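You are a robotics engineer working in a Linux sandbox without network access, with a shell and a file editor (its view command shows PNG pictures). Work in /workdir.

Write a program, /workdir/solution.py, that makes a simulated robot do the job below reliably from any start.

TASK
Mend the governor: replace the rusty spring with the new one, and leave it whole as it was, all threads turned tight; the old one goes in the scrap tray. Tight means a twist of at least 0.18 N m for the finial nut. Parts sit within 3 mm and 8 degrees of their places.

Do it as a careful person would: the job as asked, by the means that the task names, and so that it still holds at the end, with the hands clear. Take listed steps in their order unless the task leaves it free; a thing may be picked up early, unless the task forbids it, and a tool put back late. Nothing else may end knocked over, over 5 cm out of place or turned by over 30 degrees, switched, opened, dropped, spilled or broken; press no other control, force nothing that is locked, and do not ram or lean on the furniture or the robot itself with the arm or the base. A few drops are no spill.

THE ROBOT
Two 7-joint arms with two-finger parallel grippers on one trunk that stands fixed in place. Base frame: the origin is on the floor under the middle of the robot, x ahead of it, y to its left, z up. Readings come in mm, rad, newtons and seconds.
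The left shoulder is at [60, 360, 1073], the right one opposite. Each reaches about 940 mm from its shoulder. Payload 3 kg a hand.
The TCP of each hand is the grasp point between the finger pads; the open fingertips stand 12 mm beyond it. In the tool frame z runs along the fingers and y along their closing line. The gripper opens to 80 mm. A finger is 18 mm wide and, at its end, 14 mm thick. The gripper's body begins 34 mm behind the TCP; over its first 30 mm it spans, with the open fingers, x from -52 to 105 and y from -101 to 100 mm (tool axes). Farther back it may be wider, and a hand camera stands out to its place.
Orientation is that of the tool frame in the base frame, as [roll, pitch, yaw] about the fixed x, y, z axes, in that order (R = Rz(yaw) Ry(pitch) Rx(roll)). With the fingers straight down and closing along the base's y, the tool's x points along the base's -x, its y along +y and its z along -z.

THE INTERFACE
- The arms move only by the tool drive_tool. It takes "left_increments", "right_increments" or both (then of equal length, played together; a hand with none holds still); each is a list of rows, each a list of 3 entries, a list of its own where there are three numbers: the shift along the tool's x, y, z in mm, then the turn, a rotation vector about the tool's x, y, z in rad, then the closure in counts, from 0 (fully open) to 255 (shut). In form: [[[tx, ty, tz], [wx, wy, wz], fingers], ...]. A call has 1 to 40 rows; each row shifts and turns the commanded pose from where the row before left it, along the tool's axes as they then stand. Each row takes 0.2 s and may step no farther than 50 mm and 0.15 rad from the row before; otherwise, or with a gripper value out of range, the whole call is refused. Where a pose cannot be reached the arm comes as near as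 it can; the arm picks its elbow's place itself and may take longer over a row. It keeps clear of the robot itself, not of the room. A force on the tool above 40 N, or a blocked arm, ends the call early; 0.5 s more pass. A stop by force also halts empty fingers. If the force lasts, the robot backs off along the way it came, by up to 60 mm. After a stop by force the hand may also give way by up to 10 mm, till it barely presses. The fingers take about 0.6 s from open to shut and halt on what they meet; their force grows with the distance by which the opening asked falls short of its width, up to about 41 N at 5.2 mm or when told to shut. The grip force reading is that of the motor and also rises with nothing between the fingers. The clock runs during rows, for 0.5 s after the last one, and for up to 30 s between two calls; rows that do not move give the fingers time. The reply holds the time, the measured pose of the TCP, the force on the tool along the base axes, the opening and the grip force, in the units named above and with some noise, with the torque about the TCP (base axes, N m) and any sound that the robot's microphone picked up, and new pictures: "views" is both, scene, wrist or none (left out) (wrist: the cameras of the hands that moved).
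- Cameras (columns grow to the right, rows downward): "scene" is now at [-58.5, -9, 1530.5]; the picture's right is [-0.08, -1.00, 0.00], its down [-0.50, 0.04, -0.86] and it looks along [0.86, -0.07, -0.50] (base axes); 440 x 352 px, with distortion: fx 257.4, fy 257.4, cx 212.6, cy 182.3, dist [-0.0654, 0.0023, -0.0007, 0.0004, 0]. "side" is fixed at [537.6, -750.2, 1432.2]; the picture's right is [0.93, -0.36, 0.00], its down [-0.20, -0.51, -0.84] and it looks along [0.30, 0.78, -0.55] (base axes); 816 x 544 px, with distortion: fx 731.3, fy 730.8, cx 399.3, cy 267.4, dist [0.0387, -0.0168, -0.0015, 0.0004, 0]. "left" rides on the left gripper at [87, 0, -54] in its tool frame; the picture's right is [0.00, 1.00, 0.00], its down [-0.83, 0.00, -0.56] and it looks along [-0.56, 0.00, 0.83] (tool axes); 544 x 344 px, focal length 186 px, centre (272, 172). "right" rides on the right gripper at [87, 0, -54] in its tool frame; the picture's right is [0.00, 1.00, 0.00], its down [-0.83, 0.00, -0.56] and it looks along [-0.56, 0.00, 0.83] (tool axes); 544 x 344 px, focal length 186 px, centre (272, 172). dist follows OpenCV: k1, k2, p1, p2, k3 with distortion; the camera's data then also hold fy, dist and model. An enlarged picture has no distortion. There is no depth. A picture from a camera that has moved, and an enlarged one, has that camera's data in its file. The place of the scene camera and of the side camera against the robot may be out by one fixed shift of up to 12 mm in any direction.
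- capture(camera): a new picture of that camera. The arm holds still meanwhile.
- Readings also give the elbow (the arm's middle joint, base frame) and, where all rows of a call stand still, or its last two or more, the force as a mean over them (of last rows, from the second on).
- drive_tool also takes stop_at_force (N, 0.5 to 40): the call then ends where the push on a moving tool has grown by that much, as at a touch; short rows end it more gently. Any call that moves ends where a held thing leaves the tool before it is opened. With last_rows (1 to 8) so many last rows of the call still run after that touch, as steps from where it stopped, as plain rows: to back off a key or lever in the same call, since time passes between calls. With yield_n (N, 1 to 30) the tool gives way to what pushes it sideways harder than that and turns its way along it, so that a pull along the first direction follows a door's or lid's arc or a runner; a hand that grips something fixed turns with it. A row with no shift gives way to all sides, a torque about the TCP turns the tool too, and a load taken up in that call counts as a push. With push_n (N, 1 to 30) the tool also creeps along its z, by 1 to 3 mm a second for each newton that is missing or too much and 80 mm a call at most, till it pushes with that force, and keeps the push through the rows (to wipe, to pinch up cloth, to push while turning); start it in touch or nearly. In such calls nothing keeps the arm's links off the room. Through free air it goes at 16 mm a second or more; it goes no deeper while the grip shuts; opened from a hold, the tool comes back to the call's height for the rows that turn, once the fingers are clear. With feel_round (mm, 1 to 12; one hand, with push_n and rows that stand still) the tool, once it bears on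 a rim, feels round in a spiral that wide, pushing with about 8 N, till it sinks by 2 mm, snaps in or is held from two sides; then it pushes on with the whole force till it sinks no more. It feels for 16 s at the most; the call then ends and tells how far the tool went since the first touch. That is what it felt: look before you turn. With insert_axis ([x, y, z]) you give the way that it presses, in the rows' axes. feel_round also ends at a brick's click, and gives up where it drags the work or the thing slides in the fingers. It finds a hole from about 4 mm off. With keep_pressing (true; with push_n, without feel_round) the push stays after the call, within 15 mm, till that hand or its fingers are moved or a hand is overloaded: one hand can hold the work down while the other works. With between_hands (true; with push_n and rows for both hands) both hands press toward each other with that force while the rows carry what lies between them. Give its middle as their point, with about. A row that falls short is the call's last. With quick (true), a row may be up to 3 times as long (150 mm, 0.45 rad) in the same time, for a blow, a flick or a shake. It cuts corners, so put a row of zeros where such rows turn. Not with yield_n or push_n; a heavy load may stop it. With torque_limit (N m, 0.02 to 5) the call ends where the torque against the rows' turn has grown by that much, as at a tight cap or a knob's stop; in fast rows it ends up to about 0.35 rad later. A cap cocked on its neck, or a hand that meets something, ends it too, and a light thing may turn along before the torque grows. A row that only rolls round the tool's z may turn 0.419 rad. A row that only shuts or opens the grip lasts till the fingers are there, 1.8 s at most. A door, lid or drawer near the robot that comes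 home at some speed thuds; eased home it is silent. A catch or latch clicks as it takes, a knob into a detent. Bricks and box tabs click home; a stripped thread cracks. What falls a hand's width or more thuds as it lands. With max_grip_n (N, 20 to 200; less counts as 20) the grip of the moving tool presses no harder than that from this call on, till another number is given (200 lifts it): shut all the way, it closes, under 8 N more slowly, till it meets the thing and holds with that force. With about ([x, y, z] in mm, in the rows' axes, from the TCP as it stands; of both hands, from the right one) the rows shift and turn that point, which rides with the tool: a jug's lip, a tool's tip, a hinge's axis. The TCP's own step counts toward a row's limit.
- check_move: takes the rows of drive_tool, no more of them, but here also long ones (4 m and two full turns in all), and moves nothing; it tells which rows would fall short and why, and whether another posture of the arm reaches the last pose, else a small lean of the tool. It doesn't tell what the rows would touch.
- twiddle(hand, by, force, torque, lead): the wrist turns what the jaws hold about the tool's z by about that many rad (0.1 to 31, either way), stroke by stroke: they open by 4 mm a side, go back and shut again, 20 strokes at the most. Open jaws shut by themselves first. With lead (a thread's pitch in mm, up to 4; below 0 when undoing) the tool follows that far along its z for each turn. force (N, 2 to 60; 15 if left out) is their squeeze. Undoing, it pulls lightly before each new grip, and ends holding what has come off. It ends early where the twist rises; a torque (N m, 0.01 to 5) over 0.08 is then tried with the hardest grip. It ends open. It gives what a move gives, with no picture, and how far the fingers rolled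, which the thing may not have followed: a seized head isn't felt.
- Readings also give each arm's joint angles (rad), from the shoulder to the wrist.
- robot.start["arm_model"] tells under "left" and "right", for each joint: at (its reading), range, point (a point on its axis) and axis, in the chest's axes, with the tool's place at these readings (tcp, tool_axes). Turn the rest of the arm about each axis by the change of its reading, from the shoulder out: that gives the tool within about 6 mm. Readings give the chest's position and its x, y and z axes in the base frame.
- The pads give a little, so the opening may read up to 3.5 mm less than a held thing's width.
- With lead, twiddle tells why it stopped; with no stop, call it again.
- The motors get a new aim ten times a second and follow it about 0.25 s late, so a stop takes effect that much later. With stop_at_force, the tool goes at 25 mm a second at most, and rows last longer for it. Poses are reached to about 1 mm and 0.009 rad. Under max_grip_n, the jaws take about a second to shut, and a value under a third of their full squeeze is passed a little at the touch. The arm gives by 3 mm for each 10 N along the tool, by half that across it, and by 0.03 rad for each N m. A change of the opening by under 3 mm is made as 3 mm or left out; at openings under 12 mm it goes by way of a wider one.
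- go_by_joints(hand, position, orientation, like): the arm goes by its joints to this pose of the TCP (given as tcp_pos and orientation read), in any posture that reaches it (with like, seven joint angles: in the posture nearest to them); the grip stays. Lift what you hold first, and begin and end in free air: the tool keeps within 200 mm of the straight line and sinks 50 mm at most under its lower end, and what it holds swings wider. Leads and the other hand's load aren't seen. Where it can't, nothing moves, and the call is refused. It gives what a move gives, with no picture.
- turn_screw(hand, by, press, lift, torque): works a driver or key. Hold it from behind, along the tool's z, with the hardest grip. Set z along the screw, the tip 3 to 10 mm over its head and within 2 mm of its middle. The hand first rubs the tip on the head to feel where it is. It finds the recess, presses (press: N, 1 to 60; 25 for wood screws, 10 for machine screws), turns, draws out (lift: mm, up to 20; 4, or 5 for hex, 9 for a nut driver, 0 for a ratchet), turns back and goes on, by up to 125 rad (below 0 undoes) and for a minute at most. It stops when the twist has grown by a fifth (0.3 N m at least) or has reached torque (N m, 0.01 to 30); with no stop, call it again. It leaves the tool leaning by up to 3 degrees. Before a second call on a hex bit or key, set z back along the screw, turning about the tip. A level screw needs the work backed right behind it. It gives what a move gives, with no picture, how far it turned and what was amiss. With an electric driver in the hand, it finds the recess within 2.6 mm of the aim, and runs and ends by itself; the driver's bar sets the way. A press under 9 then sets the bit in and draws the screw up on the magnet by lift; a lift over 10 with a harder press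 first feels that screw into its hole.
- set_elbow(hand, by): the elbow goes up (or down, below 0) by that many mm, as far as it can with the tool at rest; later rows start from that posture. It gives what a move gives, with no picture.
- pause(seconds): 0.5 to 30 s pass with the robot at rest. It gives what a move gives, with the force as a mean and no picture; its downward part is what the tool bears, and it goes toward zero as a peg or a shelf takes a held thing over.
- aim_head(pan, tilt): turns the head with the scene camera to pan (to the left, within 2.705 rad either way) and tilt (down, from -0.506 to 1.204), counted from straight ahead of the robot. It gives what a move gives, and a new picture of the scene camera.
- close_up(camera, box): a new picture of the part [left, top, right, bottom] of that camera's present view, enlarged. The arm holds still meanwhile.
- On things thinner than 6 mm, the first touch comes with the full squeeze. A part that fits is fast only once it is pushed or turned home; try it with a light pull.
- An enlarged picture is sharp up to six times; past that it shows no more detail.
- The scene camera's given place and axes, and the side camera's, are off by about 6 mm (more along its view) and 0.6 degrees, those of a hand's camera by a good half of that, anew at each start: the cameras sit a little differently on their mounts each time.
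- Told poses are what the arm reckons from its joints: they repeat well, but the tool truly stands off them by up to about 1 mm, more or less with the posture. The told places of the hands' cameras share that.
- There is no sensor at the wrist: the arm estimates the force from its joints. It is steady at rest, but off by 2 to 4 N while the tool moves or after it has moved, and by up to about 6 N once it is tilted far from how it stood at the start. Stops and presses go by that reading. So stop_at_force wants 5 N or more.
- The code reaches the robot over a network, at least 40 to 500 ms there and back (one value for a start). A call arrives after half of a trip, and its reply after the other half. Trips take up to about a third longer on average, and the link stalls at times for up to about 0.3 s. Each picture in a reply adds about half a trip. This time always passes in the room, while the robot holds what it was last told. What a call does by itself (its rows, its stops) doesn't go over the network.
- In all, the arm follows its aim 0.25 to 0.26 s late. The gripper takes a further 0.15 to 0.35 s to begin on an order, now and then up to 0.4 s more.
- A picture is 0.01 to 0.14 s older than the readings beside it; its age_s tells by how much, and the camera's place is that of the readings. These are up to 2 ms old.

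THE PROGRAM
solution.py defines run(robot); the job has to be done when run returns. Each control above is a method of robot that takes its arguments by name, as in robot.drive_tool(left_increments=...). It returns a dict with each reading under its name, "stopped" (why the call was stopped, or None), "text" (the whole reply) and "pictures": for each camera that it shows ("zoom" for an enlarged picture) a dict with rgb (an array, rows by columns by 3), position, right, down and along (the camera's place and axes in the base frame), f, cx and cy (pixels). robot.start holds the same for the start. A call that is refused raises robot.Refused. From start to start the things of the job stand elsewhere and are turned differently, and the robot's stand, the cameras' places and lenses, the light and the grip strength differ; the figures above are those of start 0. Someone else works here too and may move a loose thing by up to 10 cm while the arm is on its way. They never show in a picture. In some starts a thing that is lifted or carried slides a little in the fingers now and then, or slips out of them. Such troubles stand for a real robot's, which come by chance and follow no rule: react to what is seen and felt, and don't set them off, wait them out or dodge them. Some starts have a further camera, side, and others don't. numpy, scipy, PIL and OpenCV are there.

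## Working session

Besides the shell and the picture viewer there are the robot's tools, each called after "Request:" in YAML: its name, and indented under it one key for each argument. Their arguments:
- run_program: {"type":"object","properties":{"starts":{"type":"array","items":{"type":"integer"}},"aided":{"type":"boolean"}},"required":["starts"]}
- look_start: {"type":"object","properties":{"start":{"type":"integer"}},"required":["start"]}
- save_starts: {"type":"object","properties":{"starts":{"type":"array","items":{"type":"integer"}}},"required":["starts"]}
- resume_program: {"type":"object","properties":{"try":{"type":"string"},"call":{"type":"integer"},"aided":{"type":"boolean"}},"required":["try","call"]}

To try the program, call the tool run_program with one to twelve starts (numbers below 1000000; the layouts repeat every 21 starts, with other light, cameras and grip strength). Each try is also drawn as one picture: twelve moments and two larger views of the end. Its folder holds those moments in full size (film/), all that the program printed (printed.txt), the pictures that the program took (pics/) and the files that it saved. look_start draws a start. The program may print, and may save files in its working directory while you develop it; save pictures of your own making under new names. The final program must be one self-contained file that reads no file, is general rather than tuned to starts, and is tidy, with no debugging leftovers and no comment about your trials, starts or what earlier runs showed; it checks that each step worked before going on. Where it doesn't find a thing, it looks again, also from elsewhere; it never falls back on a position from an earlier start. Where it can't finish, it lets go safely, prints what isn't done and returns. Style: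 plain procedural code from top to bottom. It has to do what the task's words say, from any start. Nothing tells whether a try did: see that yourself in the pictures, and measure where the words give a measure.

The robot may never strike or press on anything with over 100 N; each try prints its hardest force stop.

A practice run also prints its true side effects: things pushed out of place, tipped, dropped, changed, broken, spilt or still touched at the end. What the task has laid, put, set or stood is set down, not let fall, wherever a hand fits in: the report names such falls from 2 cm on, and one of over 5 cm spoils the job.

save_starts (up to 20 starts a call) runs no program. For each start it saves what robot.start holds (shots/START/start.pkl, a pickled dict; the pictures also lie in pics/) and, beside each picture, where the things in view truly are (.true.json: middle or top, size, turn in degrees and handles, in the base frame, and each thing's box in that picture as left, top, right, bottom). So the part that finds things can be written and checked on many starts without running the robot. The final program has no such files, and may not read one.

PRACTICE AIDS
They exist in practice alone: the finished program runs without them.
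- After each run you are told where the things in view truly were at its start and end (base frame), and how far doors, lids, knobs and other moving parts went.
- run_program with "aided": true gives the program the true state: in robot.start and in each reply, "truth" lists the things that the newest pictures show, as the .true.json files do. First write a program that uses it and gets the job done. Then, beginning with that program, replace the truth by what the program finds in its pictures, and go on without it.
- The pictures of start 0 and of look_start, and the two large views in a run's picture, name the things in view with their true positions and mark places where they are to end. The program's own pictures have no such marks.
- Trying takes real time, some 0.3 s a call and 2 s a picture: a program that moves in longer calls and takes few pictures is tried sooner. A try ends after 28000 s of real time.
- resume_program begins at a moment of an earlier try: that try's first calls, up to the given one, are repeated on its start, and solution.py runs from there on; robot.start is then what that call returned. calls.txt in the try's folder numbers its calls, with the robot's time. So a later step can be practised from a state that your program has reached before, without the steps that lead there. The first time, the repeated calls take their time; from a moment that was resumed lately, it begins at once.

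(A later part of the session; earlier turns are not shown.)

Request:
run_program:
  starts: [126,273,294,315,336,357]
  aided: true

```text
start 126: the program ran to its end; ended at 776 s after 305 calls; force stops 20, the hardest at 59 N; side effects: none; picture: runs/071_start126/film.png
truly, at the start (base frame, mm): spring middle [866.0, -129.0, 751.0], turned -88.0 degrees; governor sleeve middle [800.0, -155.0, 850.0], turned -90.0 degrees; three-ball governor head middle [805.0, -155.0, 886.0], turned -90.0 degrees; finial nut middle [800.0, -155.0, 925.0], turned -90.0 degrees; rusty spring middle [800.0, -155.0, 826.0], turned -90.0 degrees; scrap tray top [735.0, -5.0, 744.0], turned -90.0 degrees
truly, at the end (base frame, mm): spring middle [866.0, -129.0, 751.0], turned -88.0 degrees; governor sleeve middle [662.0, -174.0, 750.0], turned 180.0 degrees; three-ball governor head middle [752.0, -140.0, 769.0], turned -117.0 degrees; finial nut middle [733.0, -214.0, 753.0], turned 88.0 degrees; rusty spring middle [731.0, -12.0, 758.0], turned -3.0 degrees; scrap tray top [735.0, -5.0, 744.0], turned -90.0 degrees; scrap tray middle [735.0, -5.0, 752.0], turned -90.0 degrees; peg board middle [765.0, -310.0, 750.0], turned -90.0 degrees; leaflet middle [1067.0, -164.0, 873.0], turned -89.0 degrees; red handwheel middle [825.0, 110.0, 749.0], turned -90.0 degrees; steam whistle middle [741.0, 113.0, 749.0], turned -100.0 degrees; bronze injector middle [904.0, 113.0, 749.0], turned -78.0 degrees; pressure gauge middle [650.0, 114.0, 749.0], turned -82.0 degrees; brown card box right side middle [770.0, 202.0, 741.0], turned to 0.0 degrees (shut 90.0, open 0.0); brown card box right back ear middle [858.0, 202.0, 741.0], turned to 0.0 degrees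 (shut 90.0, open 0.0); brown card box right front ear middle [680.0, 202.0, 741.0], turned to -0.0 degrees (shut 90.0, open 0.0)
truly, parts that move: brown card box right side turns from 90 (shut) to 0 (open) degrees: 0 at the start, 0 to 0 on the way, 0 at the end; brown card box right back ear turns from 90 (shut) to 0 (open) degrees: 0 at the start, 0 to 0 on the way, 0 at the end; brown card box right front ear turns from 90 (shut) to 0 (open) degrees: -0 at the start, -0 to -0 on the way, -0 at the end; brown card box right lid wing turns from 90 (shut) to 0 (open) degrees: 0 at the start, 0 to 0 on the way, 0 at the end; brown card box front wall turns from 90 (shut) to 0 (open) degrees: -0 at the start, -0 to -0 on the way, -0 at the end
The nut is not in the fingers.
The head is not in the fingers.
Stopped: the new spring is nowhere to be seen. Not done: new spring to the spindle, sleeve to the spindle, head to the spindle, nut to the spindle

start 273: the program ran to its end; ended at 860 s after 275 calls; force stops 0; side effects: none; picture: runs/071_start273/film.png
truly, at the start (base frame, mm): spring middle [866.0, -129.0, 751.0], turned -88.0 degrees; governor sleeve middle [800.0, -155.0, 850.0], turned -90.0 degrees; three-ball governor head middle [805.0, -155.0, 886.0], turned -90.0 degrees; finial nut middle [800.0, -155.0, 925.0], turned -90.0 degrees; rusty spring middle [800.0, -155.0, 826.0], turned -90.0 degrees; scrap tray top [735.0, -5.0, 744.0], turned -90.0 degrees; pressure gauge middle [650.0, 114.0, 749.0], turned -82.0 degrees; brown card box right front ear middle [680.0, 202.0, 741.0], turned to -0.0 degrees (shut 90.0, open 0.0)
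truly, at the end (base frame, mm): spring middle [800.0, -155.0, 826.0], turned -43.0 degrees; governor sleeve middle [800.0, -155.0, 850.0], turned -139.0 degrees; three-ball governor head middle [805.0, -156.0, 886.0], turned -92.0 degrees; finial nut middle [800.0, -155.0, 925.0], turned -11.0 degrees; rusty spring middle [733.0, -10.0, 758.0], turned 0.0 degrees; scrap tray top [735.0, -5.0, 744.0], turned -90.0 degrees
truly, parts that move: brown card box right front ear turns from 90 (shut) to 0 (open) degrees: -0 at the start, -0 to -0 on the way, -0 at the end; brown card box right side turns from 90 (shut) to 0 (open) degrees: 0 at the start, 0 to 0 on the way, 0 at the end; brown card box right back ear turns from 90 (shut) to 0 (open) degrees: 0 at the start, 0 to 0 on the way, 0 at the end; brown card box right lid wing turns from 90 (shut) to 0 (open) degrees: 0 at the start, 0 to 0 on the way, 0 at the end; brown card box inner wall turns from 90 (shut) to 0 (open) degrees: 0 at the start, 0 to 0 on the way, 0 at the end; brown card box front wall turns from 90 (shut) to 0 (open) degrees: -0 at the start, -0 to -0 on the way, -0 at the end
The governor is mended.

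start 294: the program ran to its end; ended at 858 s after 267 calls; force stops 0; side effects: none; picture: runs/071_start294/film.png
truly, at the start (base frame, mm): spring middle [866.0, -128.0, 751.0], turned -88.0 degrees; governor sleeve middle [800.0, -155.0, 850.0], turned -90.0 degrees; three-ball governor head middle [805.0, -155.0, 886.0], turned -90.0 degrees; finial nut middle [800.0, -155.0, 925.0], turned -90.0 degrees; rusty spring middle [800.0, -155.0, 826.0], turned -90.0 degrees; scrap tray top [735.0, -5.0, 744.0], turned -90.0 degrees; brown card box right front ear middle [680.0, 202.0, 741.0], turned to -0.0 degrees (shut 90.0, open 0.0); pressure gauge middle [650.0, 114.0, 749.0], turned -82.0 degrees; steam whistle middle [741.0, 114.0, 749.0], turned -100.0 degrees; brown card box right side middle [770.0, 202.0, 741.0], turned to 0.0 degrees (shut 90.0, open 0.0); brown card box wall top middle [657.0, 315.0, 741.0], turned to -0.0 degrees (shut 90.0, open 0.0); brown card box front wall middle [682.0, 315.0, 741.0], turned to -0.0 degrees (shut 90.0, open 0.0); brown card box inner wall middle [633.0, 315.0, 741.0], turned to 0.0 degrees (shut 90.0, open 0.0); brown card box middle [770.0, 315.0, 741.0], turned -90.0 degrees; red handwheel middle [825.0, 110.0, 749.0], turned -90.0 degrees; brown card box right back ear middle [858.0, 202.0, 741.0], turned to 0.0 degrees (shut 90.0, open 0.0)
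truly, at the end (base frame, mm): spring middle [800.0, -155.0, 826.0], turned 144.0 degrees; governor sleeve middle [800.0, -155.0, 850.0], turned -59.0 degrees; three-ball governor head middle [805.0, -155.0, 886.0], turned -90.0 degrees; finial nut middle [800.0, -155.0, 925.0], turned 163.0 degrees; rusty spring middle [732.0, 0.0, 758.0], turned 120.0 degrees; scrap tray top [735.0, -5.0, 744.0], turned -90.0 degrees
truly, parts that move: brown card box right front ear turns from 90 (shut) to 0 (open) degrees: -0 at the start, -0 to -0 on the way, -0 at the end; brown card box right side turns from 90 (shut) to 0 (open) degrees: 0 at the start, 0 to 0 on the way, 0 at the end; brown card box wall top turns from 90 (shut) to 0 (open) degrees: -0 at the start, -0 to -0 on the way, -0 at the end; brown card box front wall turns from 90 (shut) to 0 (open) degrees: -0 at the start, -0 to -0 on the way, -0 at the end; brown card box inner wall turns from 90 (shut) to 0 (open) degrees: 0 at the start, 0 to 0 on the way, 0 at the end; brown card box right back ear turns from 90 (shut) to 0 (open) degrees: 0 at the start, 0 to 0 on the way, 0 at the end; brown card box right lid wing turns from 90 (shut) to 0 (open) degrees: 0 at the start, 0 to 0 on the way, 0 at the end
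The governor is mended.

start 315: the program ran to its end; ended at 723 s after 228 calls; force stops 0; side effects: none; picture: runs/071_start315/film.png
truly, at the start (base frame, mm): spring middle [866.0, -128.0, 751.0], turned -88.0 degrees; governor sleeve middle [800.0, -155.0, 850.0], turned -90.0 degrees; three-ball governor head middle [805.0, -155.0, 886.0], turned -90.0 degrees; finial nut middle [800.0, -155.0, 925.0], turned -90.0 degrees; rusty spring middle [800.0, -155.0, 826.0], turned -90.0 degrees; scrap tray top [735.0, -5.0, 744.0], turned -90.0 degrees
truly, at the end (base frame, mm): spring middle [871.0, -183.0, 751.0], turned -85.0 degrees; governor sleeve middle [639.0, -245.0, 750.0], turned -89.0 degrees; three-ball governor head middle [668.0, -150.0, 766.0], turned -90.0 degrees; finial nut middle [711.0, -233.0, 753.0], turned -180.0 degrees; rusty spring middle [732.0, -11.0, 758.0], turned -27.0 degrees; scrap tray top [735.0, -5.0, 744.0], turned -90.0 degrees
truly, parts that move: brown card box right side turns from 90 (shut) to 0 (open) degrees: 0 at the start, 0 to 0 on the way, 0 at the end; brown card box right back ear turns from 90 (shut) to 0 (open) degrees: 0 at the start, 0 to 0 on the way, 0 at the end; brown card box right front ear turns from 90 (shut) to 0 (open) degrees: -0 at the start, -0 to -0 on the way, -0 at the end; brown card box right lid wing turns from 90 (shut) to 0 (open) degrees: 0 at the start, 0 to 0 on the way, 0 at the end; brown card box inner wall turns from 90 (shut) to 0 (open) degrees: 0 at the start, 0 to 0 on the way, 0 at the end; brown card box front wall turns from 90 (shut) to 0 (open) degrees: -0 at the start, -0 to -0 on the way, -0 at the end
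Stopped: neither hand finds a way to the new spring. Not done: new spring to the spindle, sleeve to the spindle, head to the spindle, nut to the spindle

start 336: the program ran to its end; ended at 943 s after 313 calls; force stops 0; side effects: none; picture: runs/071_start336/film.png
truly, at the start (base frame, mm): spring middle [866.0, -128.0, 751.0], turned -88.0 degrees; governor sleeve middle [800.0, -155.0, 850.0], turned -90.0 degrees; three-ball governor head middle [805.0, -155.0, 886.0], turned -90.0 degrees; finial nut middle [800.0, -155.0, 925.0], turned -90.0 degrees; rusty spring middle [800.0, -155.0, 826.0], turned -90.0 degrees; scrap tray top [735.0, -5.0, 744.0], turned -90.0 degrees; pressure gauge middle [650.0, 114.0, 749.0], turned -82.0 degrees; brown card box right front ear middle [680.0, 202.0, 741.0], turned to -0.0 degrees (shut 90.0, open 0.0); steam whistle middle [741.0, 114.0, 749.0], turned -100.0 degrees; scrap tray middle [735.0, -5.0, 752.0], turned -90.0 degrees; brown card box right side middle [770.0, 202.0, 741.0], turned to 0.0 degrees (shut 90.0, open 0.0); brown card box inner wall middle [633.0, 315.0, 741.0], turned to 0.0 degrees (shut 90.0, open 0.0); brown card box wall top middle [657.0, 315.0, 741.0], turned to -0.0 degrees (shut 90.0, open 0.0)
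truly, at the end (base frame, mm): spring middle [800.0, -156.0, 826.0], turned -60.0 degrees; governor sleeve middle [800.0, -155.0, 850.0], turned -161.0 degrees; three-ball governor head middle [805.0, -155.0, 886.0], turned -92.0 degrees; finial nut middle [800.0, -155.0, 925.0], turned 79.0 degrees; rusty spring middle [727.0, -10.0, 758.0], turned -127.0 degrees; scrap tray top [735.0, -5.0, 744.0], turned -90.0 degrees
truly, parts that move: brown card box right front ear turns from 90 (shut) to 0 (open) degrees: -0 at the start, -0 to -0 on the way, -0 at the end; brown card box right side turns from 90 (shut) to 0 (open) degrees: 0 at the start, 0 to 0 on the way, 0 at the end; brown card box inner wall turns from 90 (shut) to 0 (open) degrees: 0 at the start, 0 to 0 on the way, 0 at the end; brown card box wall top turns from 90 (shut) to 0 (open) degrees: -0 at the start, -0 to -0 on the way, -0 at the end; brown card box right back ear turns from 90 (shut) to 0 (open) degrees: 0 at the start, 0 to 0 on the way, 0 at the end; brown card box right lid wing turns from 90 (shut) to 0 (open) degrees: 0 at the start, 0 to 0 on the way, 0 at the end; brown card box front wall turns from 90 (shut) to 0 (open) degrees: -0 at the start, -0 to -0 on the way, -0 at the end
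The governor is mended.

start 357: the program ran to its end; ended at 992 s after 315 calls; force stops 0; side effects: none; picture: runs/071_start357/film.png
truly, at the start (base frame, mm): spring middle [866.0, -128.0, 751.0], turned -88.0 degrees; governor sleeve middle [800.0, -155.0, 850.0], turned -90.0 degrees; three-ball governor head middle [805.0, -155.0, 886.0], turned -90.0 degrees; finial nut middle [800.0, -155.0, 925.0], turned -90.0 degrees; rusty spring middle [800.0, -155.0, 826.0], turned -90.0 degrees; scrap tray top [735.0, -5.0, 744.0], turned -90.0 degrees; pressure gauge middle [650.0, 114.0, 749.0], turned -82.0 degrees
truly, at the end (base frame, mm): spring middle [800.0, -155.0, 826.0], turned 6.0 degrees; governor sleeve middle [801.0, -155.0, 850.0], turned -123.0 degrees; three-ball governor head middle [805.0, -155.0, 886.0], turned -91.0 degrees; finial nut middle [800.0, -155.0, 925.0], turned -79.0 degrees; rusty spring middle [730.0, 2.0, 758.0], turned 131.0 degrees; scrap tray top [735.0, -5.0, 744.0], turned -90.0 degrees
truly, parts that move: brown card box right side turns from 90 (shut) to 0 (open) degrees: 0 at the start, 0 to 0 on the way, 0 at the end; brown card box right back ear turns from 90 (shut) to 0 (open) degrees: 0 at the start, 0 to 0 on the way, 0 at the end; brown card box right front ear turns from 90 (shut) to 0 (open) degrees: -0 at the start, -0 to -0 on the way, -0 at the end; brown card box right lid wing turns from 90 (shut) to 0 (open) degrees: 0 at the start, 0 to 0 on the way, 0 at the end; brown card box inner wall turns from 90 (shut) to 0 (open) degrees: 0 at the start, 0 to 0 on the way, 0 at the end; brown card box front wall turns from 90 (shut) to 0 (open) degrees: -0 at the start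, -0 to -0 on the way, -0 at the end
The governor is mended.
```

```bash
cd /workdir && grep -n '' runs/071_start126/log.txt | sed -n '14,400p' | grep -v 'twiddle' | cut -c1-230 | head -130
```

```text
19: 334.3 # 62      = pick held nut tcp [ 799.4 -154.8  949.9] tilt 0 head 33 q [-0.06  0.92  0.56  1.09 -0.46  1.25 -3.26] w 25.7 g 38.5 cpu 0.8
20: 334.3 # 62    set_down
21: 334.3 # 62      carry
22: 339.7 # 64          > drive_tool {} tcp [ 717.5 -215.1  903.5] w 15.0 F [ 0.4 -1.4 -0.7] | heard: thud stopped in row 20 (right hand): the held thing left the tool 
23: 339.7 # 64          travel failed to [ 709.4 -220.4  783.8] dump 2 tcp [ 717.5 -215.1  903.5] tilt 0 head -108 q [ 0.07  0.57  0.17  1.71 -0.12  0.87 -0.96] w 15.0 g 0.0
24: 341.0 # 65        = carry None tcp [ 717.7 -215.3  903.6] tilt 0 head -108 q [ 0.07  0.57  0.17  1.71 -0.12  0.87 -0.97] w 40.0 g 0.1 cpu 0.9
25: 341.0 # 65    find nut
26: 367.0 # 83        fit7 nut found 1.00 mid [ 732.2 -213.3  752.6] tilt 0.0 moved [ 1.7 -1.9 -2.3] | err [-0.8  0.7 -0.4] true tilt 0 yaw 88.0
27: 367.0 # 83        fit8 nut found 1.00 mid [ 732.1 -213.3  752.8] tilt 0.0 moved [-0.1  0.   0. ] | err [-0.9  0.7 -0.2] true tilt 0 yaw 88.0
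28: 367.0 # 83        fit9 nut found 1.00 mid [ 732.3 -213.4  752.6] tilt 1.6 moved [ 0.2 -0.1  0. ] | err [-0.7  0.6 -0.4] true tilt 0 yaw 88.0
29: 367.0 # 83  bring head bench
30: 367.0 # 83    pick head
31: 369.6 # 85        > set_elbow {'hand': 'right', 'by': 10.641668008975785} tcp [ 662.5 -226.7  843. ] w 40.0 F [-1.   0.5 -0.7] |  [ 295.  -362.1 1298.8]
32: 382.3 # 92      = pick held head tcp [ 799.  -153.6  988.4] tilt 0 head -60 q [ 0.06  0.85  0.37  1.04 -0.28  1.29 -1.7 ] w 23.1 g 39.7 cpu 0.2
33: 382.3 # 92    set_down
34: 382.3 # 92      carry
35: 385.0 # 94          > drive_tool {} tcp [ 690.  -149.4  918.2] w 0.0 F [-0.4  1.4 -1.4] | heard: thud stopped in row 8 (right hand): the held thing left the tool 
36: 385.0 # 94          travel failed to [ 661.  -147.6  822.3] dump 3 tcp [ 690.  -149.4  918.2] tilt 0 head -60 q [-0.03  0.55  0.4   1.74 -0.27  0.89 -1.61] w 0.0 g 30.8
37: 386.7 # 95        = carry None tcp [ 689.8 -149.6  918.2] tilt 0 head -60 q [-0.03  0.55  0.41  1.75 -0.27  0.89 -1.61] w 40.0 g 0.0 cpu 0.7
38: 386.7 # 95    find head
39: 409.7 #113        fit10 head found 0.40 mid [ 753.7 -138.6  762.7] tilt 111.0 moved [ -5.7 -15.3  -5.2] | err [ 1.7  1.4 -6.3] true tilt 37 yaw -117.0
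40: 409.7 #113        fit11 head found 0.38 mid [ 755.9 -138.1  760.4] tilt 111.0 moved [2.2 0.6 0. ] | err [ 3.9  1.9 -8.6] true tilt 37 yaw -117.0
41: 409.7 #113        fit12 head found 0.44 mid [ 753.3 -138.6  762.6] tilt 112.5 moved [-0.4  0.  -0. ] | err [ 1.3  1.4 -6.4] true tilt 37 yaw -117.0
42: 411.9 #114        > set_elbow {'hand': 'right', 'by': 14.79526772995564} tcp [ 657.2 -172.8  843.6] w 40.0 F [0.7 0.9 0.5] |  [ 296.9 -335.1 1295.9]
43: 421.4 #122        fit13 head found 0.43 mid [ 799.  -150.6  772.8] tilt 0.0 moved [-1.5  0.8  4.9] | err [ 47.  -10.6   3.8] true tilt 37 yaw -117.0
44: 421.4 #122        fit14 head found 0.18 mid [ 801.  -151.2  765.8] tilt 0.0 moved [ 2.  -0.6  0. ] | err [ 49.  -11.2  -3.2] true tilt 37 yaw -117.0
45: 421.4 #122        fit15 head found 0.43 mid [ 798.7 -151.1  774.1] tilt 8.8 moved [-0.3 -0.6  1.4] | err [ 46.7 -11.1   5.1] true tilt 37 yaw -117.0
46: 431.0 #130        fit16 head found 0.54 mid [ 748.7 -134.7  772.2] tilt 0.0 moved [-8.3 -1.9  4.4] | err [-3.3  5.3  3.2] true tilt 37 yaw -117.0
47: 431.0 #130        fit17 head found 0.24 mid [ 750.6 -132.8  765.8] tilt 0.0 moved [1.9 2.  0. ] | err [-1.4  7.2 -3.2] true tilt 37 yaw -117.0
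48: 431.0 #130        fit18 head found 0.50 mid [ 748.8 -135.   773. ] tilt 6.8 moved [ 0.1 -0.3  0.8] | err [-3.2  5.   4. ] true tilt 37 yaw -117.0
49: 455.5 #148        fit19 head found 0.43 mid [ 750.7 -133.1  772.2] tilt 0.0 moved [-11.7 -10.3   4.4] | err [-1.3  6.9  3.2] true tilt 37 yaw -117.0
50: 455.5 #148        fit20 head found 0.24 mid [ 753.4 -129.3  765.8] tilt 0.0 moved [2.7 3.8 0. ] | err [ 1.4 10.7 -3.2] true tilt 37 yaw -117.0
51: 455.5 #148        fit21 head found 0.43 mid [ 750.6 -133.3  772.4] tilt 2.9 moved [-0.1 -0.2  0.2] | err [-1.4  6.7  3.4] true tilt 37 yaw -117.0
52: 457.7 #149        > set_elbow {'hand': 'right', 'by': 15.912158102016065} tcp [ 659.9 -174.9  843.7] w 40.0 F [-0.6  0.7  0.3] |  [ 299.9 -339.  1294. ]
53: 466.4 #157        fit22 head found 0.54 mid [ 749.1 -134.7  772.9] tilt 0.0 moved [-7.8 -1.9  5. ] | err [-2.9  5.3  3.9] true tilt 37 yaw -117.0
54: 466.4 #157        fit23 head found 0.24 mid [ 751.5 -132.5  765.8] tilt 0.0 moved [2.3 2.2 0. ] | err [-0.5  7.5 -3.2] true tilt 37 yaw -117.0
55: 466.4 #157        fit24 head found 0.54 mid [ 749.1 -134.7  772.8] tilt 0.8 moved [ 0. -0. -0.] | err [-2.9  5.3  3.8] true tilt 37 yaw -117.0
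56: 477.4 #164        fit25 head found 0.46 mid [ 797.8 -151.1  777.1] tilt 111.0 moved [-6.1 -0.3  9.3] | err [ 45.8 -11.1   8.1] true tilt 37 yaw -117.0
57: 477.4 #164        fit26 head found 0.08 mid [ 801.5 -151.9  760.4] tilt 111.0 moved [ 3.6 -0.7  0. ] | err [ 49.5 -11.9  -8.6] true tilt 37 yaw -117.0
58: 477.4 #164        fit27 head found 0.48 mid [ 797.5 -151.2  777.9] tilt 111.6 moved [-0.3 -0.1  0.7] | err [ 45.5 -11.2   8.9] true tilt 37 yaw -117.0
59: 503.3 #184        fit28 head found 0.52 mid [ 747.8 -134.9  772.9] tilt 0.0 moved [-11.1  -7.    5.1] | err [-4.2  5.1  3.9] true tilt 37 yaw -117.0
60: 503.3 #184        fit29 head found 0.21 mid [ 747.4 -136.6  765.8] tilt 0.0 moved [-0.4 -1.7  0. ] | err [-4.6  3.4 -3.2] true tilt 37 yaw -117.0
61: 503.3 #184        fit30 head found 0.67 mid [ 747.8 -136.3  775.2] tilt 18.2 moved [-0.  -1.4  2.3] | err [-4.2  3.7  6.2] true tilt 37 yaw -117.0
62: 503.3 #184  bring sleeve bench
63: 503.3 #184    pick sleeve
64: 517.4 #191      = pick held sleeve tcp [ 799.9 -154.5  956.3] tilt 48 head 40 q [-0.53  0.9   0.84  1.75 -0.73  0.06 -3.26] w 25.1 g 40.4 cpu 0.5
65: 517.4 #191    set_down
66: 517.4 #191      carry
67: 525.8 #195          fit31 sleeve found 0.91 mid [ 661.5 -170.6  779.4] tilt 2.3 moved [-1.1  1.3 -0.3] | err [-0.5  1.4 -0.6] true tilt 0 yaw -180.0
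68: 527.0 #196        = carry goal [ 661.4 -172.4  739.8] tcp [ 662.5 -173.8  791.1] tilt 50 head -50 q [ 0.95  0.8  -0.56  1.92 -0.97  0.59 -0.85] w 25.1 g 40.1 cpu 1.8
69: 527.0 #196      lower
70: 530.2 #197          > drive_tool {'stop_at_force': 6} tcp [ 662.5 -174.1  760.1] w 25.1 F [-1.3  1.2 -1.4] | stopped in row 12 (right hand): touch; the commanded pose now lies on the row's line, as far along as the tool got 
71: 530.2 #197        = lower -0.6 cpu 0.0
72: 532.9 #200        fit32 sleeve found 1.00 mid [ 661.3 -172.3  749.2] tilt 0.2 moved [0.1 0.2 0. ] | err [-0.7  1.7 -0.8] true tilt 0 yaw 180.0
73: 532.9 #200  bring rusty spring tray
74: 532.9 #200    pick rusty spring
75: 536.1 #202        > set_elbow {'hand': 'right', 'by': 15.740790186716367} tcp [ 639.8 -147.5  789.8] w 37.1 F [-0.5  1.6 -1.3] |  [ 260.8 -180.1 1257. ]
76: 550.7 #209      = pick held rusty spring tcp [ 799.1 -153.3  960.4] tilt 50 head -10 q [ 0.48  0.62 -0.29  1.68 -1.28  0.21 -1.47] w 21.1 g 40.0 cpu 0.5
77: 550.7 #209    put_in_tray rusty spring
78: 560.9 #215        fit33 tray found 0.97 mid [734.5  -3.8 751.3] tilt 0.0 moved [-0.2  0.6  0. ] | err [-0.5  1.2 -0.7] true tilt 0 yaw -90.0
79: 560.9 #215      set_down
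80: 560.9 #215        carry
81: 565.5 #219            fit34 rusty spring found 0.58 mid [735.3  -2.4 789.7] tilt 13.5 moved [ 0.2  1.  -0.5] | err [ 0.3  0.6 -0.3] true tilt 14 yaw -1.0
82: 565.5 #219            fit35 rusty spring found 0.65 mid [734.9  -4.5 791.2] tilt 35.1 moved [ 1.1  5.8 -4. ] | err [-0.1 -1.5  1.2] true tilt 14 yaw -1.0
83: 566.7 #220          = carry goal [733.9  -7.  746.5] tcp [734.9  -2.4 800.8] tilt 36 head 80 q [0.41 0.93 0.03 1.45 0.94 0.6  1.42] w 21.1 g 39.9 cpu 0.3
84: 566.7 #220        lower
85: 570.1 #221            > drive_tool {'stop_at_force': 6} tcp [735.3  -2.6 770.3] w 21.1 F [0.6 1.3 0.7] | stopped in row 12 (right hand): touch; the commanded pose now lies on the row's line, as far along as the tool got 
86: 570.1 #221          = lower -0.6 cpu 0.0
87: 572.6 #223    find rusty spring
88: 597.1 #242        fit36 rusty spring found 1.00 mid [730.8 -10.2 758.5] tilt 0.0 moved [ 0.4 -2.8  3.1] | err [-0.2  1.8  0.5] true tilt 0 yaw -3.0
89: 597.1 #242        fit37 rusty spring found 0.46 mid [730.4 -10.5 753.3] tilt 0.0 moved [-0.4 -0.3  0. ] | err [-0.6  1.5 -4.7] true tilt 0 yaw -3.0
90: 597.1 #242        fit38 rusty spring found 0.93 mid [730.8 -10.2 758.4] tilt 0.9 moved [ 0.  0. -0.] | err [-0.2  1.8  0.4] true tilt 0 yaw -3.0
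91: 597.1 #242  bring new spring spindle
92: 597.1 #242    pick new spring
93: 597.1 #242      nudge new spring
94: 597.1 #242      = pick held None tcp [731.3  -8.  842.5] tilt 0 head -90 q [ 0.47  0.94  0.02  1.22 -0.01  0.98 -1.09] w 37.1 g 0.1 cpu 86.5
95: 597.1 #242    find new spring
96: 655.3 #263        fit39 new spring found 0.85 mid [ 866.2 -127.9  749.2] tilt 90.0 moved [ 0.7 -0.5 -6.1] | err [ 0.2  1.1 -1.8] true tilt 90 yaw -88.0
97: 655.3 #263        fit40 new spring found 0.70 mid [ 865.4 -127.7  750.6] tilt 90.0 moved [-0.8  0.2  0. ] | err [-0.6  1.3 -0.4] true tilt 90 yaw -88.0
98: 655.3 #263        fit41 new spring found 0.86 mid [ 865.9 -127.9  749.3] tilt 86.9 moved [-0.3  0.   0.1] | err [-0.1  1.1 -1.7] true tilt 90 yaw -88.0
99: 655.3 #263    pick new spring
100: 655.3 #263      nudge new spring
101: 655.3 #263          push [  0.6 -17.   17. ] swing 0.13 start [861.2 -95.1 762.4] spin 15
102: 686.8 #264          push [  0.6 -17.   17. ] swing 0.13 start [861.2 -95.1 762.4] spin 15
103: 718.1 #266          > drive_tool {} tcp [ 796.5 -149.   904. ] w 7.9 F [ 4.7  1.3 -5.4] | stops so far: 1, the hardest at 54 N stopped in row 3 (right hand): the force on the tool passed its limit at 54 N (the readings are fr
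104: 718.1 #266          travel failed to [861.2 -95.1 792.4] dump 4 tcp [ 796.5 -149.   904. ] tilt 1 head -60 q [ 0.15  0.9   0.2   1.14 -0.17  1.12 -1.75] w 7.9 g 39.9
105: 718.1 #266          push [  0.6 -16.   16. ] swing 0.13 start [861.2 -95.1 762.4] spin 15
106: 719.6 #268          > drive_tool {} tcp [ 796.5 -149.   904. ] w 7.9 F [ 3.3  0.2 -6.5] | stops so far: 2, the hardest at 57 N stopped in row 3 (right hand): the force on the tool passed its limit at 57 N (the readings are fr
107: 719.6 #268          travel failed to [861.2 -95.1 792.4] dump 5 tcp [ 796.5 -149.   904. ] tilt 1 head -60 q [ 0.15  0.9   0.21  1.13 -0.17  1.12 -1.75] w 7.9 g 40.4
108: 719.6 #268          push [  0.5 -15.   15. ] swing 0.13 start [861.2 -95.1 762.4] spin 15
109: 721.0 #270          > drive_tool {} tcp [ 796.5 -149.   904.1] w 7.9 F [ 4.   0.7 -6.6] | stops so far: 3, the hardest at 57 N stopped in row 3 (right hand): the force on the tool passed its limit at 50 N (the readings are fr
110: 721.0 #270          travel failed to [861.2 -95.1 792.4] dump 6 tcp [ 796.5 -149.   904.1] tilt 1 head -60 q [ 0.14  0.9   0.21  1.13 -0.17  1.13 -1.75] w 7.9 g 39.5
111: 721.0 #270      = pick held None tcp [ 796.5 -149.   904.1] tilt 1 head -60 q [ 0.14  0.9   0.21  1.13 -0.17  1.13 -1.75] w 7.9 g 39.5 cpu 117.8
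112: 721.0 #270    find new spring
113: 752.4 #272        > drive_tool {} tcp [ 796.5 -149.1  904.2] w 7.9 F [ 4.5 -1.3 -5.8] | stops so far: 4, the hardest at 57 N stopped in row 3 (right hand): the force on the tool passed its limit at 57 N (the readings are from
114: 752.4 #272        travel failed to [ 732.  -173.1 1039.8] dump 7 tcp [ 796.5 -149.1  904.2] tilt 1 head -60 q [ 0.14  0.9   0.21  1.13 -0.17  1.13 -1.75] w 7.9 g 40.3
115: 753.8 #274        > drive_tool {} tcp [ 796.5 -149.1  904.3] w 7.9 F [ 5.3 -0.7  3.2] | stops so far: 5, the hardest at 58 N stopped in row 3 (right hand): the force on the tool passed its limit at 58 N (the readings are from
116: 753.8 #274        travel failed to [ 732.  -173.1 1039.8] dump 8 tcp [ 796.5 -149.1  904.3] tilt 1 head -60 q [ 0.14  0.91  0.21  1.13 -0.17  1.13 -1.75] w 7.9 g 40.2
117: 755.2 #276        > drive_tool {} tcp [ 796.4 -149.1  904.3] w 7.9 F [ 6.4  0.1 -3.1] | stops so far: 6, the hardest at 59 N stopped in row 3 (right hand): the force on the tool passed its limit at 59 N (the readings are from
118: 755.2 #276        travel failed to [ 732.  -173.1 1039.8] dump 9 tcp [ 796.4 -149.1  904.3] tilt 1 head -59 q [ 0.14  0.91  0.22  1.13 -0.17  1.13 -1.76] w 7.9 g 40.5
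119: 756.6 #278        > drive_tool {} tcp [ 796.4 -149.1  904.3] w 7.9 F [ 6.1  0.  -6.4] | stops so far: 7, the hardest at 59 N stopped in row 3 (right hand): the force on the tool passed its limit at 50 N (the readings are from
120: 756.6 #278        travel failed to [ 732.  -173.1 1039.8] dump 10 tcp [ 796.4 -149.1  904.3] tilt 1 head -59 q [ 0.14  0.91  0.22  1.13 -0.17  1.13 -1.76] w 7.9 g 39.6
121: 758.0 #280        > drive_tool {} tcp [ 796.3 -149.2  904.5] w 7.9 F [ 5.4  0.4 -6.9] | stops so far: 8, the hardest at 59 N stopped in row 3 (right hand): the force on the tool passed its limit at 49 N (the readings are from
122: 758.0 #280        travel failed to [ 675.3  -92.3 1069.8] dump 11 tcp [ 796.3 -149.2  904.5] tilt 1 head -59 q [ 0.14  0.91  0.22  1.13 -0.17  1.13 -1.76] w 7.9 g 39.6
123: 759.4 #282        > drive_tool {} tcp [ 796.3 -149.2  904.5] w 7.9 F [ 7.   0.3 -6.4] | stops so far: 9, the hardest at 59 N stopped in row 3 (right hand): the force on the tool passed its limit at 49 N (the readings are from
124: 759.4 #282        travel failed to [ 675.3  -92.3 1069.8] dump 12 tcp [ 796.3 -149.2  904.5] tilt 1 head -59 q [ 0.13  0.91  0.22  1.13 -0.17  1.13 -1.76] w 7.9 g 40.2
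125: 760.8 #284        > drive_tool {} tcp [ 796.3 -149.3  904.5] w 7.9 F [ 5.9  0.5 -6.3] | stops so far: 10, the hardest at 59 N stopped in row 3 (right hand): the force on the tool passed its limit at 49 N (the readings are fro
126: 760.8 #284        travel failed to [ 675.3  -92.3 1069.8] dump 13 tcp [ 796.3 -149.3  904.5] tilt 1 head -59 q [ 0.13  0.91  0.23  1.13 -0.17  1.13 -1.76] w 7.9 g 40.0
127: 762.3 #286        > drive_tool {} tcp [ 796.3 -149.3  904.6] w 7.9 F [ 5.1  0.6 -6.3] | stops so far: 11, the hardest at 59 N stopped in row 3 (right hand): the force on the tool passed its limit at 58 N (the readings are fro
128: 762.3 #286        travel failed to [ 675.3  -92.3 1069.8] dump 14 tcp [ 796.3 -149.3  904.6] tilt 1 head -59 q [ 0.13  0.91  0.23  1.13 -0.17  1.13 -1.76] w 7.9 g 40.4
129: 763.6 #288        > drive_tool {} tcp [ 796.3 -149.3  904.7] w 7.9 F [ 7.2  0.4 -5.3] | stops so far: 12, the hardest at 59 N stopped in row 3 (right hand): the force on the tool passed its limit at 58 N (the readings are fro
130: 763.6 #288        travel failed to [ 670.4 -256.1 1069.8] dump 15 tcp [ 796.3 -149.3  904.7] tilt 1 head -59 q [ 0.13  0.91  0.23  1.13 -0.17  1.13 -1.76] w 7.9 g 40.0
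131: 765.1 #290        > drive_tool {} tcp [ 796.3 -149.3  904.8] w 7.9 F [ 7.9  0.7 -5.5] | stops so far: 13, the hardest at 59 N stopped in row 3 (right hand): the force on the tool passed its limit at 58 N (the readings are fro
132: 765.1 #290        travel failed to [ 670.4 -256.1 1069.8] dump 16 tcp [ 796.3 -149.3  904.8] tilt 2 head -59 q [ 0.13  0.91  0.24  1.13 -0.17  1.13 -1.76] w 7.9 g 40.5
133: 766.5 #292        > drive_tool {} tcp [ 796.3 -149.4  904.9] w 7.8 F [ 8.2  0.  -5.2] | stops so far: 14, the hardest at 59 N stopped in row 3 (right hand): the force on the tool passed its limit at 59 N (the readings are fro
134: 766.5 #292        travel failed to [ 670.4 -256.1 1069.8] dump 17 tcp [ 796.3 -149.4  904.9] tilt 2 head -59 q [ 0.12  0.91  0.24  1.13 -0.17  1.13 -1.77] w 7.8 g 40.4
135: 767.9 #294        > drive_tool {} tcp [ 796.3 -149.4  904.9] w 7.8 F [ 8.9 -0.1 -3.8] | stops so far: 15, the hardest at 59 N stopped in row 3 (right hand): the force on the tool passed its limit at 59 N (the readings are fro
136: 767.9 #294        travel failed to [ 670.4 -256.1 1069.8] dump 18 tcp [ 796.3 -149.4  904.9] tilt 2 head -59 q [ 0.12  0.91  0.24  1.13 -0.18  1.14 -1.77] w 7.8 g 40.0
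137: 769.3 #296        > drive_tool {} tcp [ 796.3 -149.4  905. ] w 7.8 F [ 8.4 -0.2 -3.4] | stops so far: 16, the hardest at 59 N stopped in row 3 (right hand): the force on the tool passed its limit at 59 N (the readings are fro
138: 769.3 #296        travel failed to [ 732.  -173.1 1039.8] dump 19 tcp [ 796.3 -149.4  905. ] tilt 2 head -59 q [ 0.12  0.91  0.24  1.12 -0.18  1.14 -1.77] w 7.8 g 39.3
139: 770.7 #298        > drive_tool {} tcp [ 796.3 -149.4  905. ] w 7.8 F [ 8.7  0.  -3.3] | stops so far: 17, the hardest at 59 N stopped in row 3 (right hand): the force on the tool passed its limit at 58 N (the readings are fro
140: 770.7 #298        travel failed to [ 732.  -173.1 1039.8] dump 20 tcp [ 796.3 -149.4  905. ] tilt 2 head -59 q [ 0.12  0.91  0.25  1.12 -0.18  1.14 -1.77] w 7.8 g 40.3
141: 772.1 #300        > drive_tool {} tcp [ 796.4 -149.2  905.2] w 7.8 F [ 7.7  1.2 -4.5] | stops so far: 18, the hardest at 59 N stopped in row 3 (right hand): the force on the tool passed its limit at 58 N (the readings are fro
142: 772.1 #300        travel failed to [ 732.  -173.1 1039.8] dump 21 tcp [ 796.4 -149.2  905.2] tilt 2 head -58 q [ 0.12  0.91  0.25  1.12 -0.18  1.14 -1.77] w 7.8 g 39.8
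143: 773.6 #302        > drive_tool {} tcp [ 796.4 -149.3  905.2] w 7.8 F [ 7.9  1.3 -4.5] | stops so far: 19, the hardest at 59 N stopped in row 3 (right hand): the force on the tool passed its limit at 50 N (the readings are fro
144: 773.6 #302        travel failed to [ 732.  -173.1 1039.8] dump 22 tcp [ 796.4 -149.3  905.2] tilt 2 head -58 q [ 0.12  0.91  0.25  1.12 -0.18  1.14 -1.77] w 7.8 g 39.8
145: 773.6 #302  give_up
146: 775.0 #304    > drive_tool {} tcp [ 796.4 -149.3  905.3] w 7.8 F [ 8.3  0.6 -2.9] | stops so far: 20, the hardest at 59 N stopped in row 3 (right hand): the force on the tool passed its limit at 50 N (the readings are from af
147: 775.0 #304    travel failed to [ 389.9 -380.  1263.1] dump 12 tcp [ 796.4 -149.3  905.3] tilt 2 head -58 q [ 0.12  0.91  0.25  1.12 -0.18  1.14 -1.78] w 7.8 g 39.9
148: 776.2 #305    > drive_tool {'stop_at_force': 10} tcp [ 796.4 -149.3  905.3] w 7.8 F [ 8.1  1.3 -3.5] | stops so far: 20, the hardest at 59 N stopped in row 2 (right hand): touch; the commanded pose now lies on the row's line,
```

```bash
cd /workdir && for r in 315 273 294 336 357; do echo == $r; grep -A400 'bring new spring' runs/071_start$r/log.txt | grep 'push \|travel failed\|short\|fit.*new spring' | awk '/fit/{n++; if(n%3!=1) next} {print}' | cut -c1-200 | head -$([ $r = 315 ] && echo 14 || echo 5); done
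```

```text
== 315
 426.3 #144          push [  0.8 -20.   20. ] swing 0.05 start [860.9 -99.5 760.6] spin 90
 457.7 #145          push [  0.8 -20.   20. ] swing 0.05 start [860.9 -99.5 760.6] spin 90
 525.1 #171        fit18 new spring found 0.87 mid [ 870.3 -181.4  750.6] tilt 90.0 moved [-0.8 -0.7 -4.4] | err [-0.7  1.6 -0.4] true tilt 90 yaw -85.0
 578.2 #189        fit21 new spring found 0.86 mid [ 870.  -181.5  751.2] tilt 90.0 moved [-1.1 -0.8 -3.8] | err [-1.   1.5  0.2] true tilt 90 yaw -85.0
 631.5 #207        fit24 new spring found 0.89 mid [ 870.6 -181.9  750.1] tilt 90.0 moved [ 2.4 -1.1 -4.9] | err [-0.4  1.1 -0.9] true tilt 90 yaw -85.0
 685.8 #226        fit27 new spring found 0.89 mid [ 870.5 -181.6  750.4] tilt 90.0 moved [ 2.4 -0.9 -4.6] | err [-0.5  1.4 -0.6] true tilt 90 yaw -85.0
== 273
 419.0 #147          push [  0.7 -20.   20. ] swing 0.05 start [ 861.9 -101.8  761. ] spin 90
 450.3 #148          push [  0.7 -20.   20. ] swing 0.05 start [ 861.9 -101.8  761. ] spin 90
 517.8 #175        fit18 new spring found 0.79 mid [ 871.4 -205.1  750.8] tilt 90.0 moved [-0.7 -1.2 -4.6] | err [-0.6 -0.1 -0.2] true tilt 90 yaw 94.0
 526.9 #181        fit21 new spring found 0.97 mid [ 871.8 -205.8  750.7] tilt 90.0 moved [ 0.3 -0.8  0. ] | err [-0.2 -0.8 -0.3] true tilt 90 yaw 94.0
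== 294
 430.9 #148          push [  0.8 -20.   20. ] swing 0.05 start [ 860.7 -101.8  760.9] spin 90
 462.8 #149          push [  0.8 -20.   20. ] swing 0.05 start [ 860.7 -101.8  760.9] spin 90
 533.6 #176        fit18 new spring found 0.86 mid [ 875.6 -239.3  750.3] tilt 90.0 moved [ 0.4 -2.5 -5.1] | err [ 0.6 -1.3 -0.7] true tilt 90 yaw -86.0
 539.7 #181        fit21 new spring found 1.00 mid [ 875.1 -239.9  750.6] tilt 90.0 moved [-0.3 -0.6 -0. ] | err [ 0.1 -1.9 -0.4] true tilt 90 yaw -86.0
== 336
 409.7 #145          push [  0.8 -20.   20. ] swing 0.05 start [ 860.9 -100.2  760.4] spin 90
 441.0 #146          push [  0.8 -20.   20. ] swing 0.05 start [ 860.9 -100.2  760.4] spin 90
 511.9 #174        fit18 new spring found 0.72 mid [ 872.9 -213.7  749.9] tilt 90.0 moved [ 1.4  0.6 -4.9] | err [-0.1  0.3 -1.1] true tilt 90 yaw 94.0
 525.8 #180        fit21 new spring found 1.00 mid [ 872.5 -213.8  750.2] tilt 90.0 moved [-0.4 -0.   0. ] | err [-0.5  0.2 -0.8] true tilt 90 yaw 94.0
 572.1 #211        fit24 new spring found 0.77 mid [628.2 -58.9 749.6] tilt 87.8 moved [-0.1 -0.  -0.2] | err [-0.8  0.1 -1.4] true tilt 90 yaw 77.0
== 357
 440.4 #148          push [  0.8 -19.   19. ] swing 0.05 start [ 863.  -100.5  760.8] spin 90
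 472.6 #149          push [  0.8 -19.   19. ] swing 0.05 start [ 863.  -100.5  760.8] spin 90
 549.7 #176        fit18 new spring found 0.65 mid [ 880.  -214.9  750.5] tilt 90.0 moved [ 1.  -0.4 -4.7] | err [ 1.   0.1 -0.5] true tilt 90 yaw 98.0
 567.2 #182        fit21 new spring found 0.66 mid [ 879.5 -214.8  750.5] tilt 90.0 moved [-0.5  0.1 -0. ] | err [ 0.5  0.2 -0.5] true tilt 90 yaw 98.0
 623.9 #213        fit24 new spring found 0.86 mid [626.2 -62.7 750.1] tilt 92.4 moved [ 0.1  0.1 -0. ] | err [ 1.2  0.3 -0.9] true tilt 90 yaw 121.0
```

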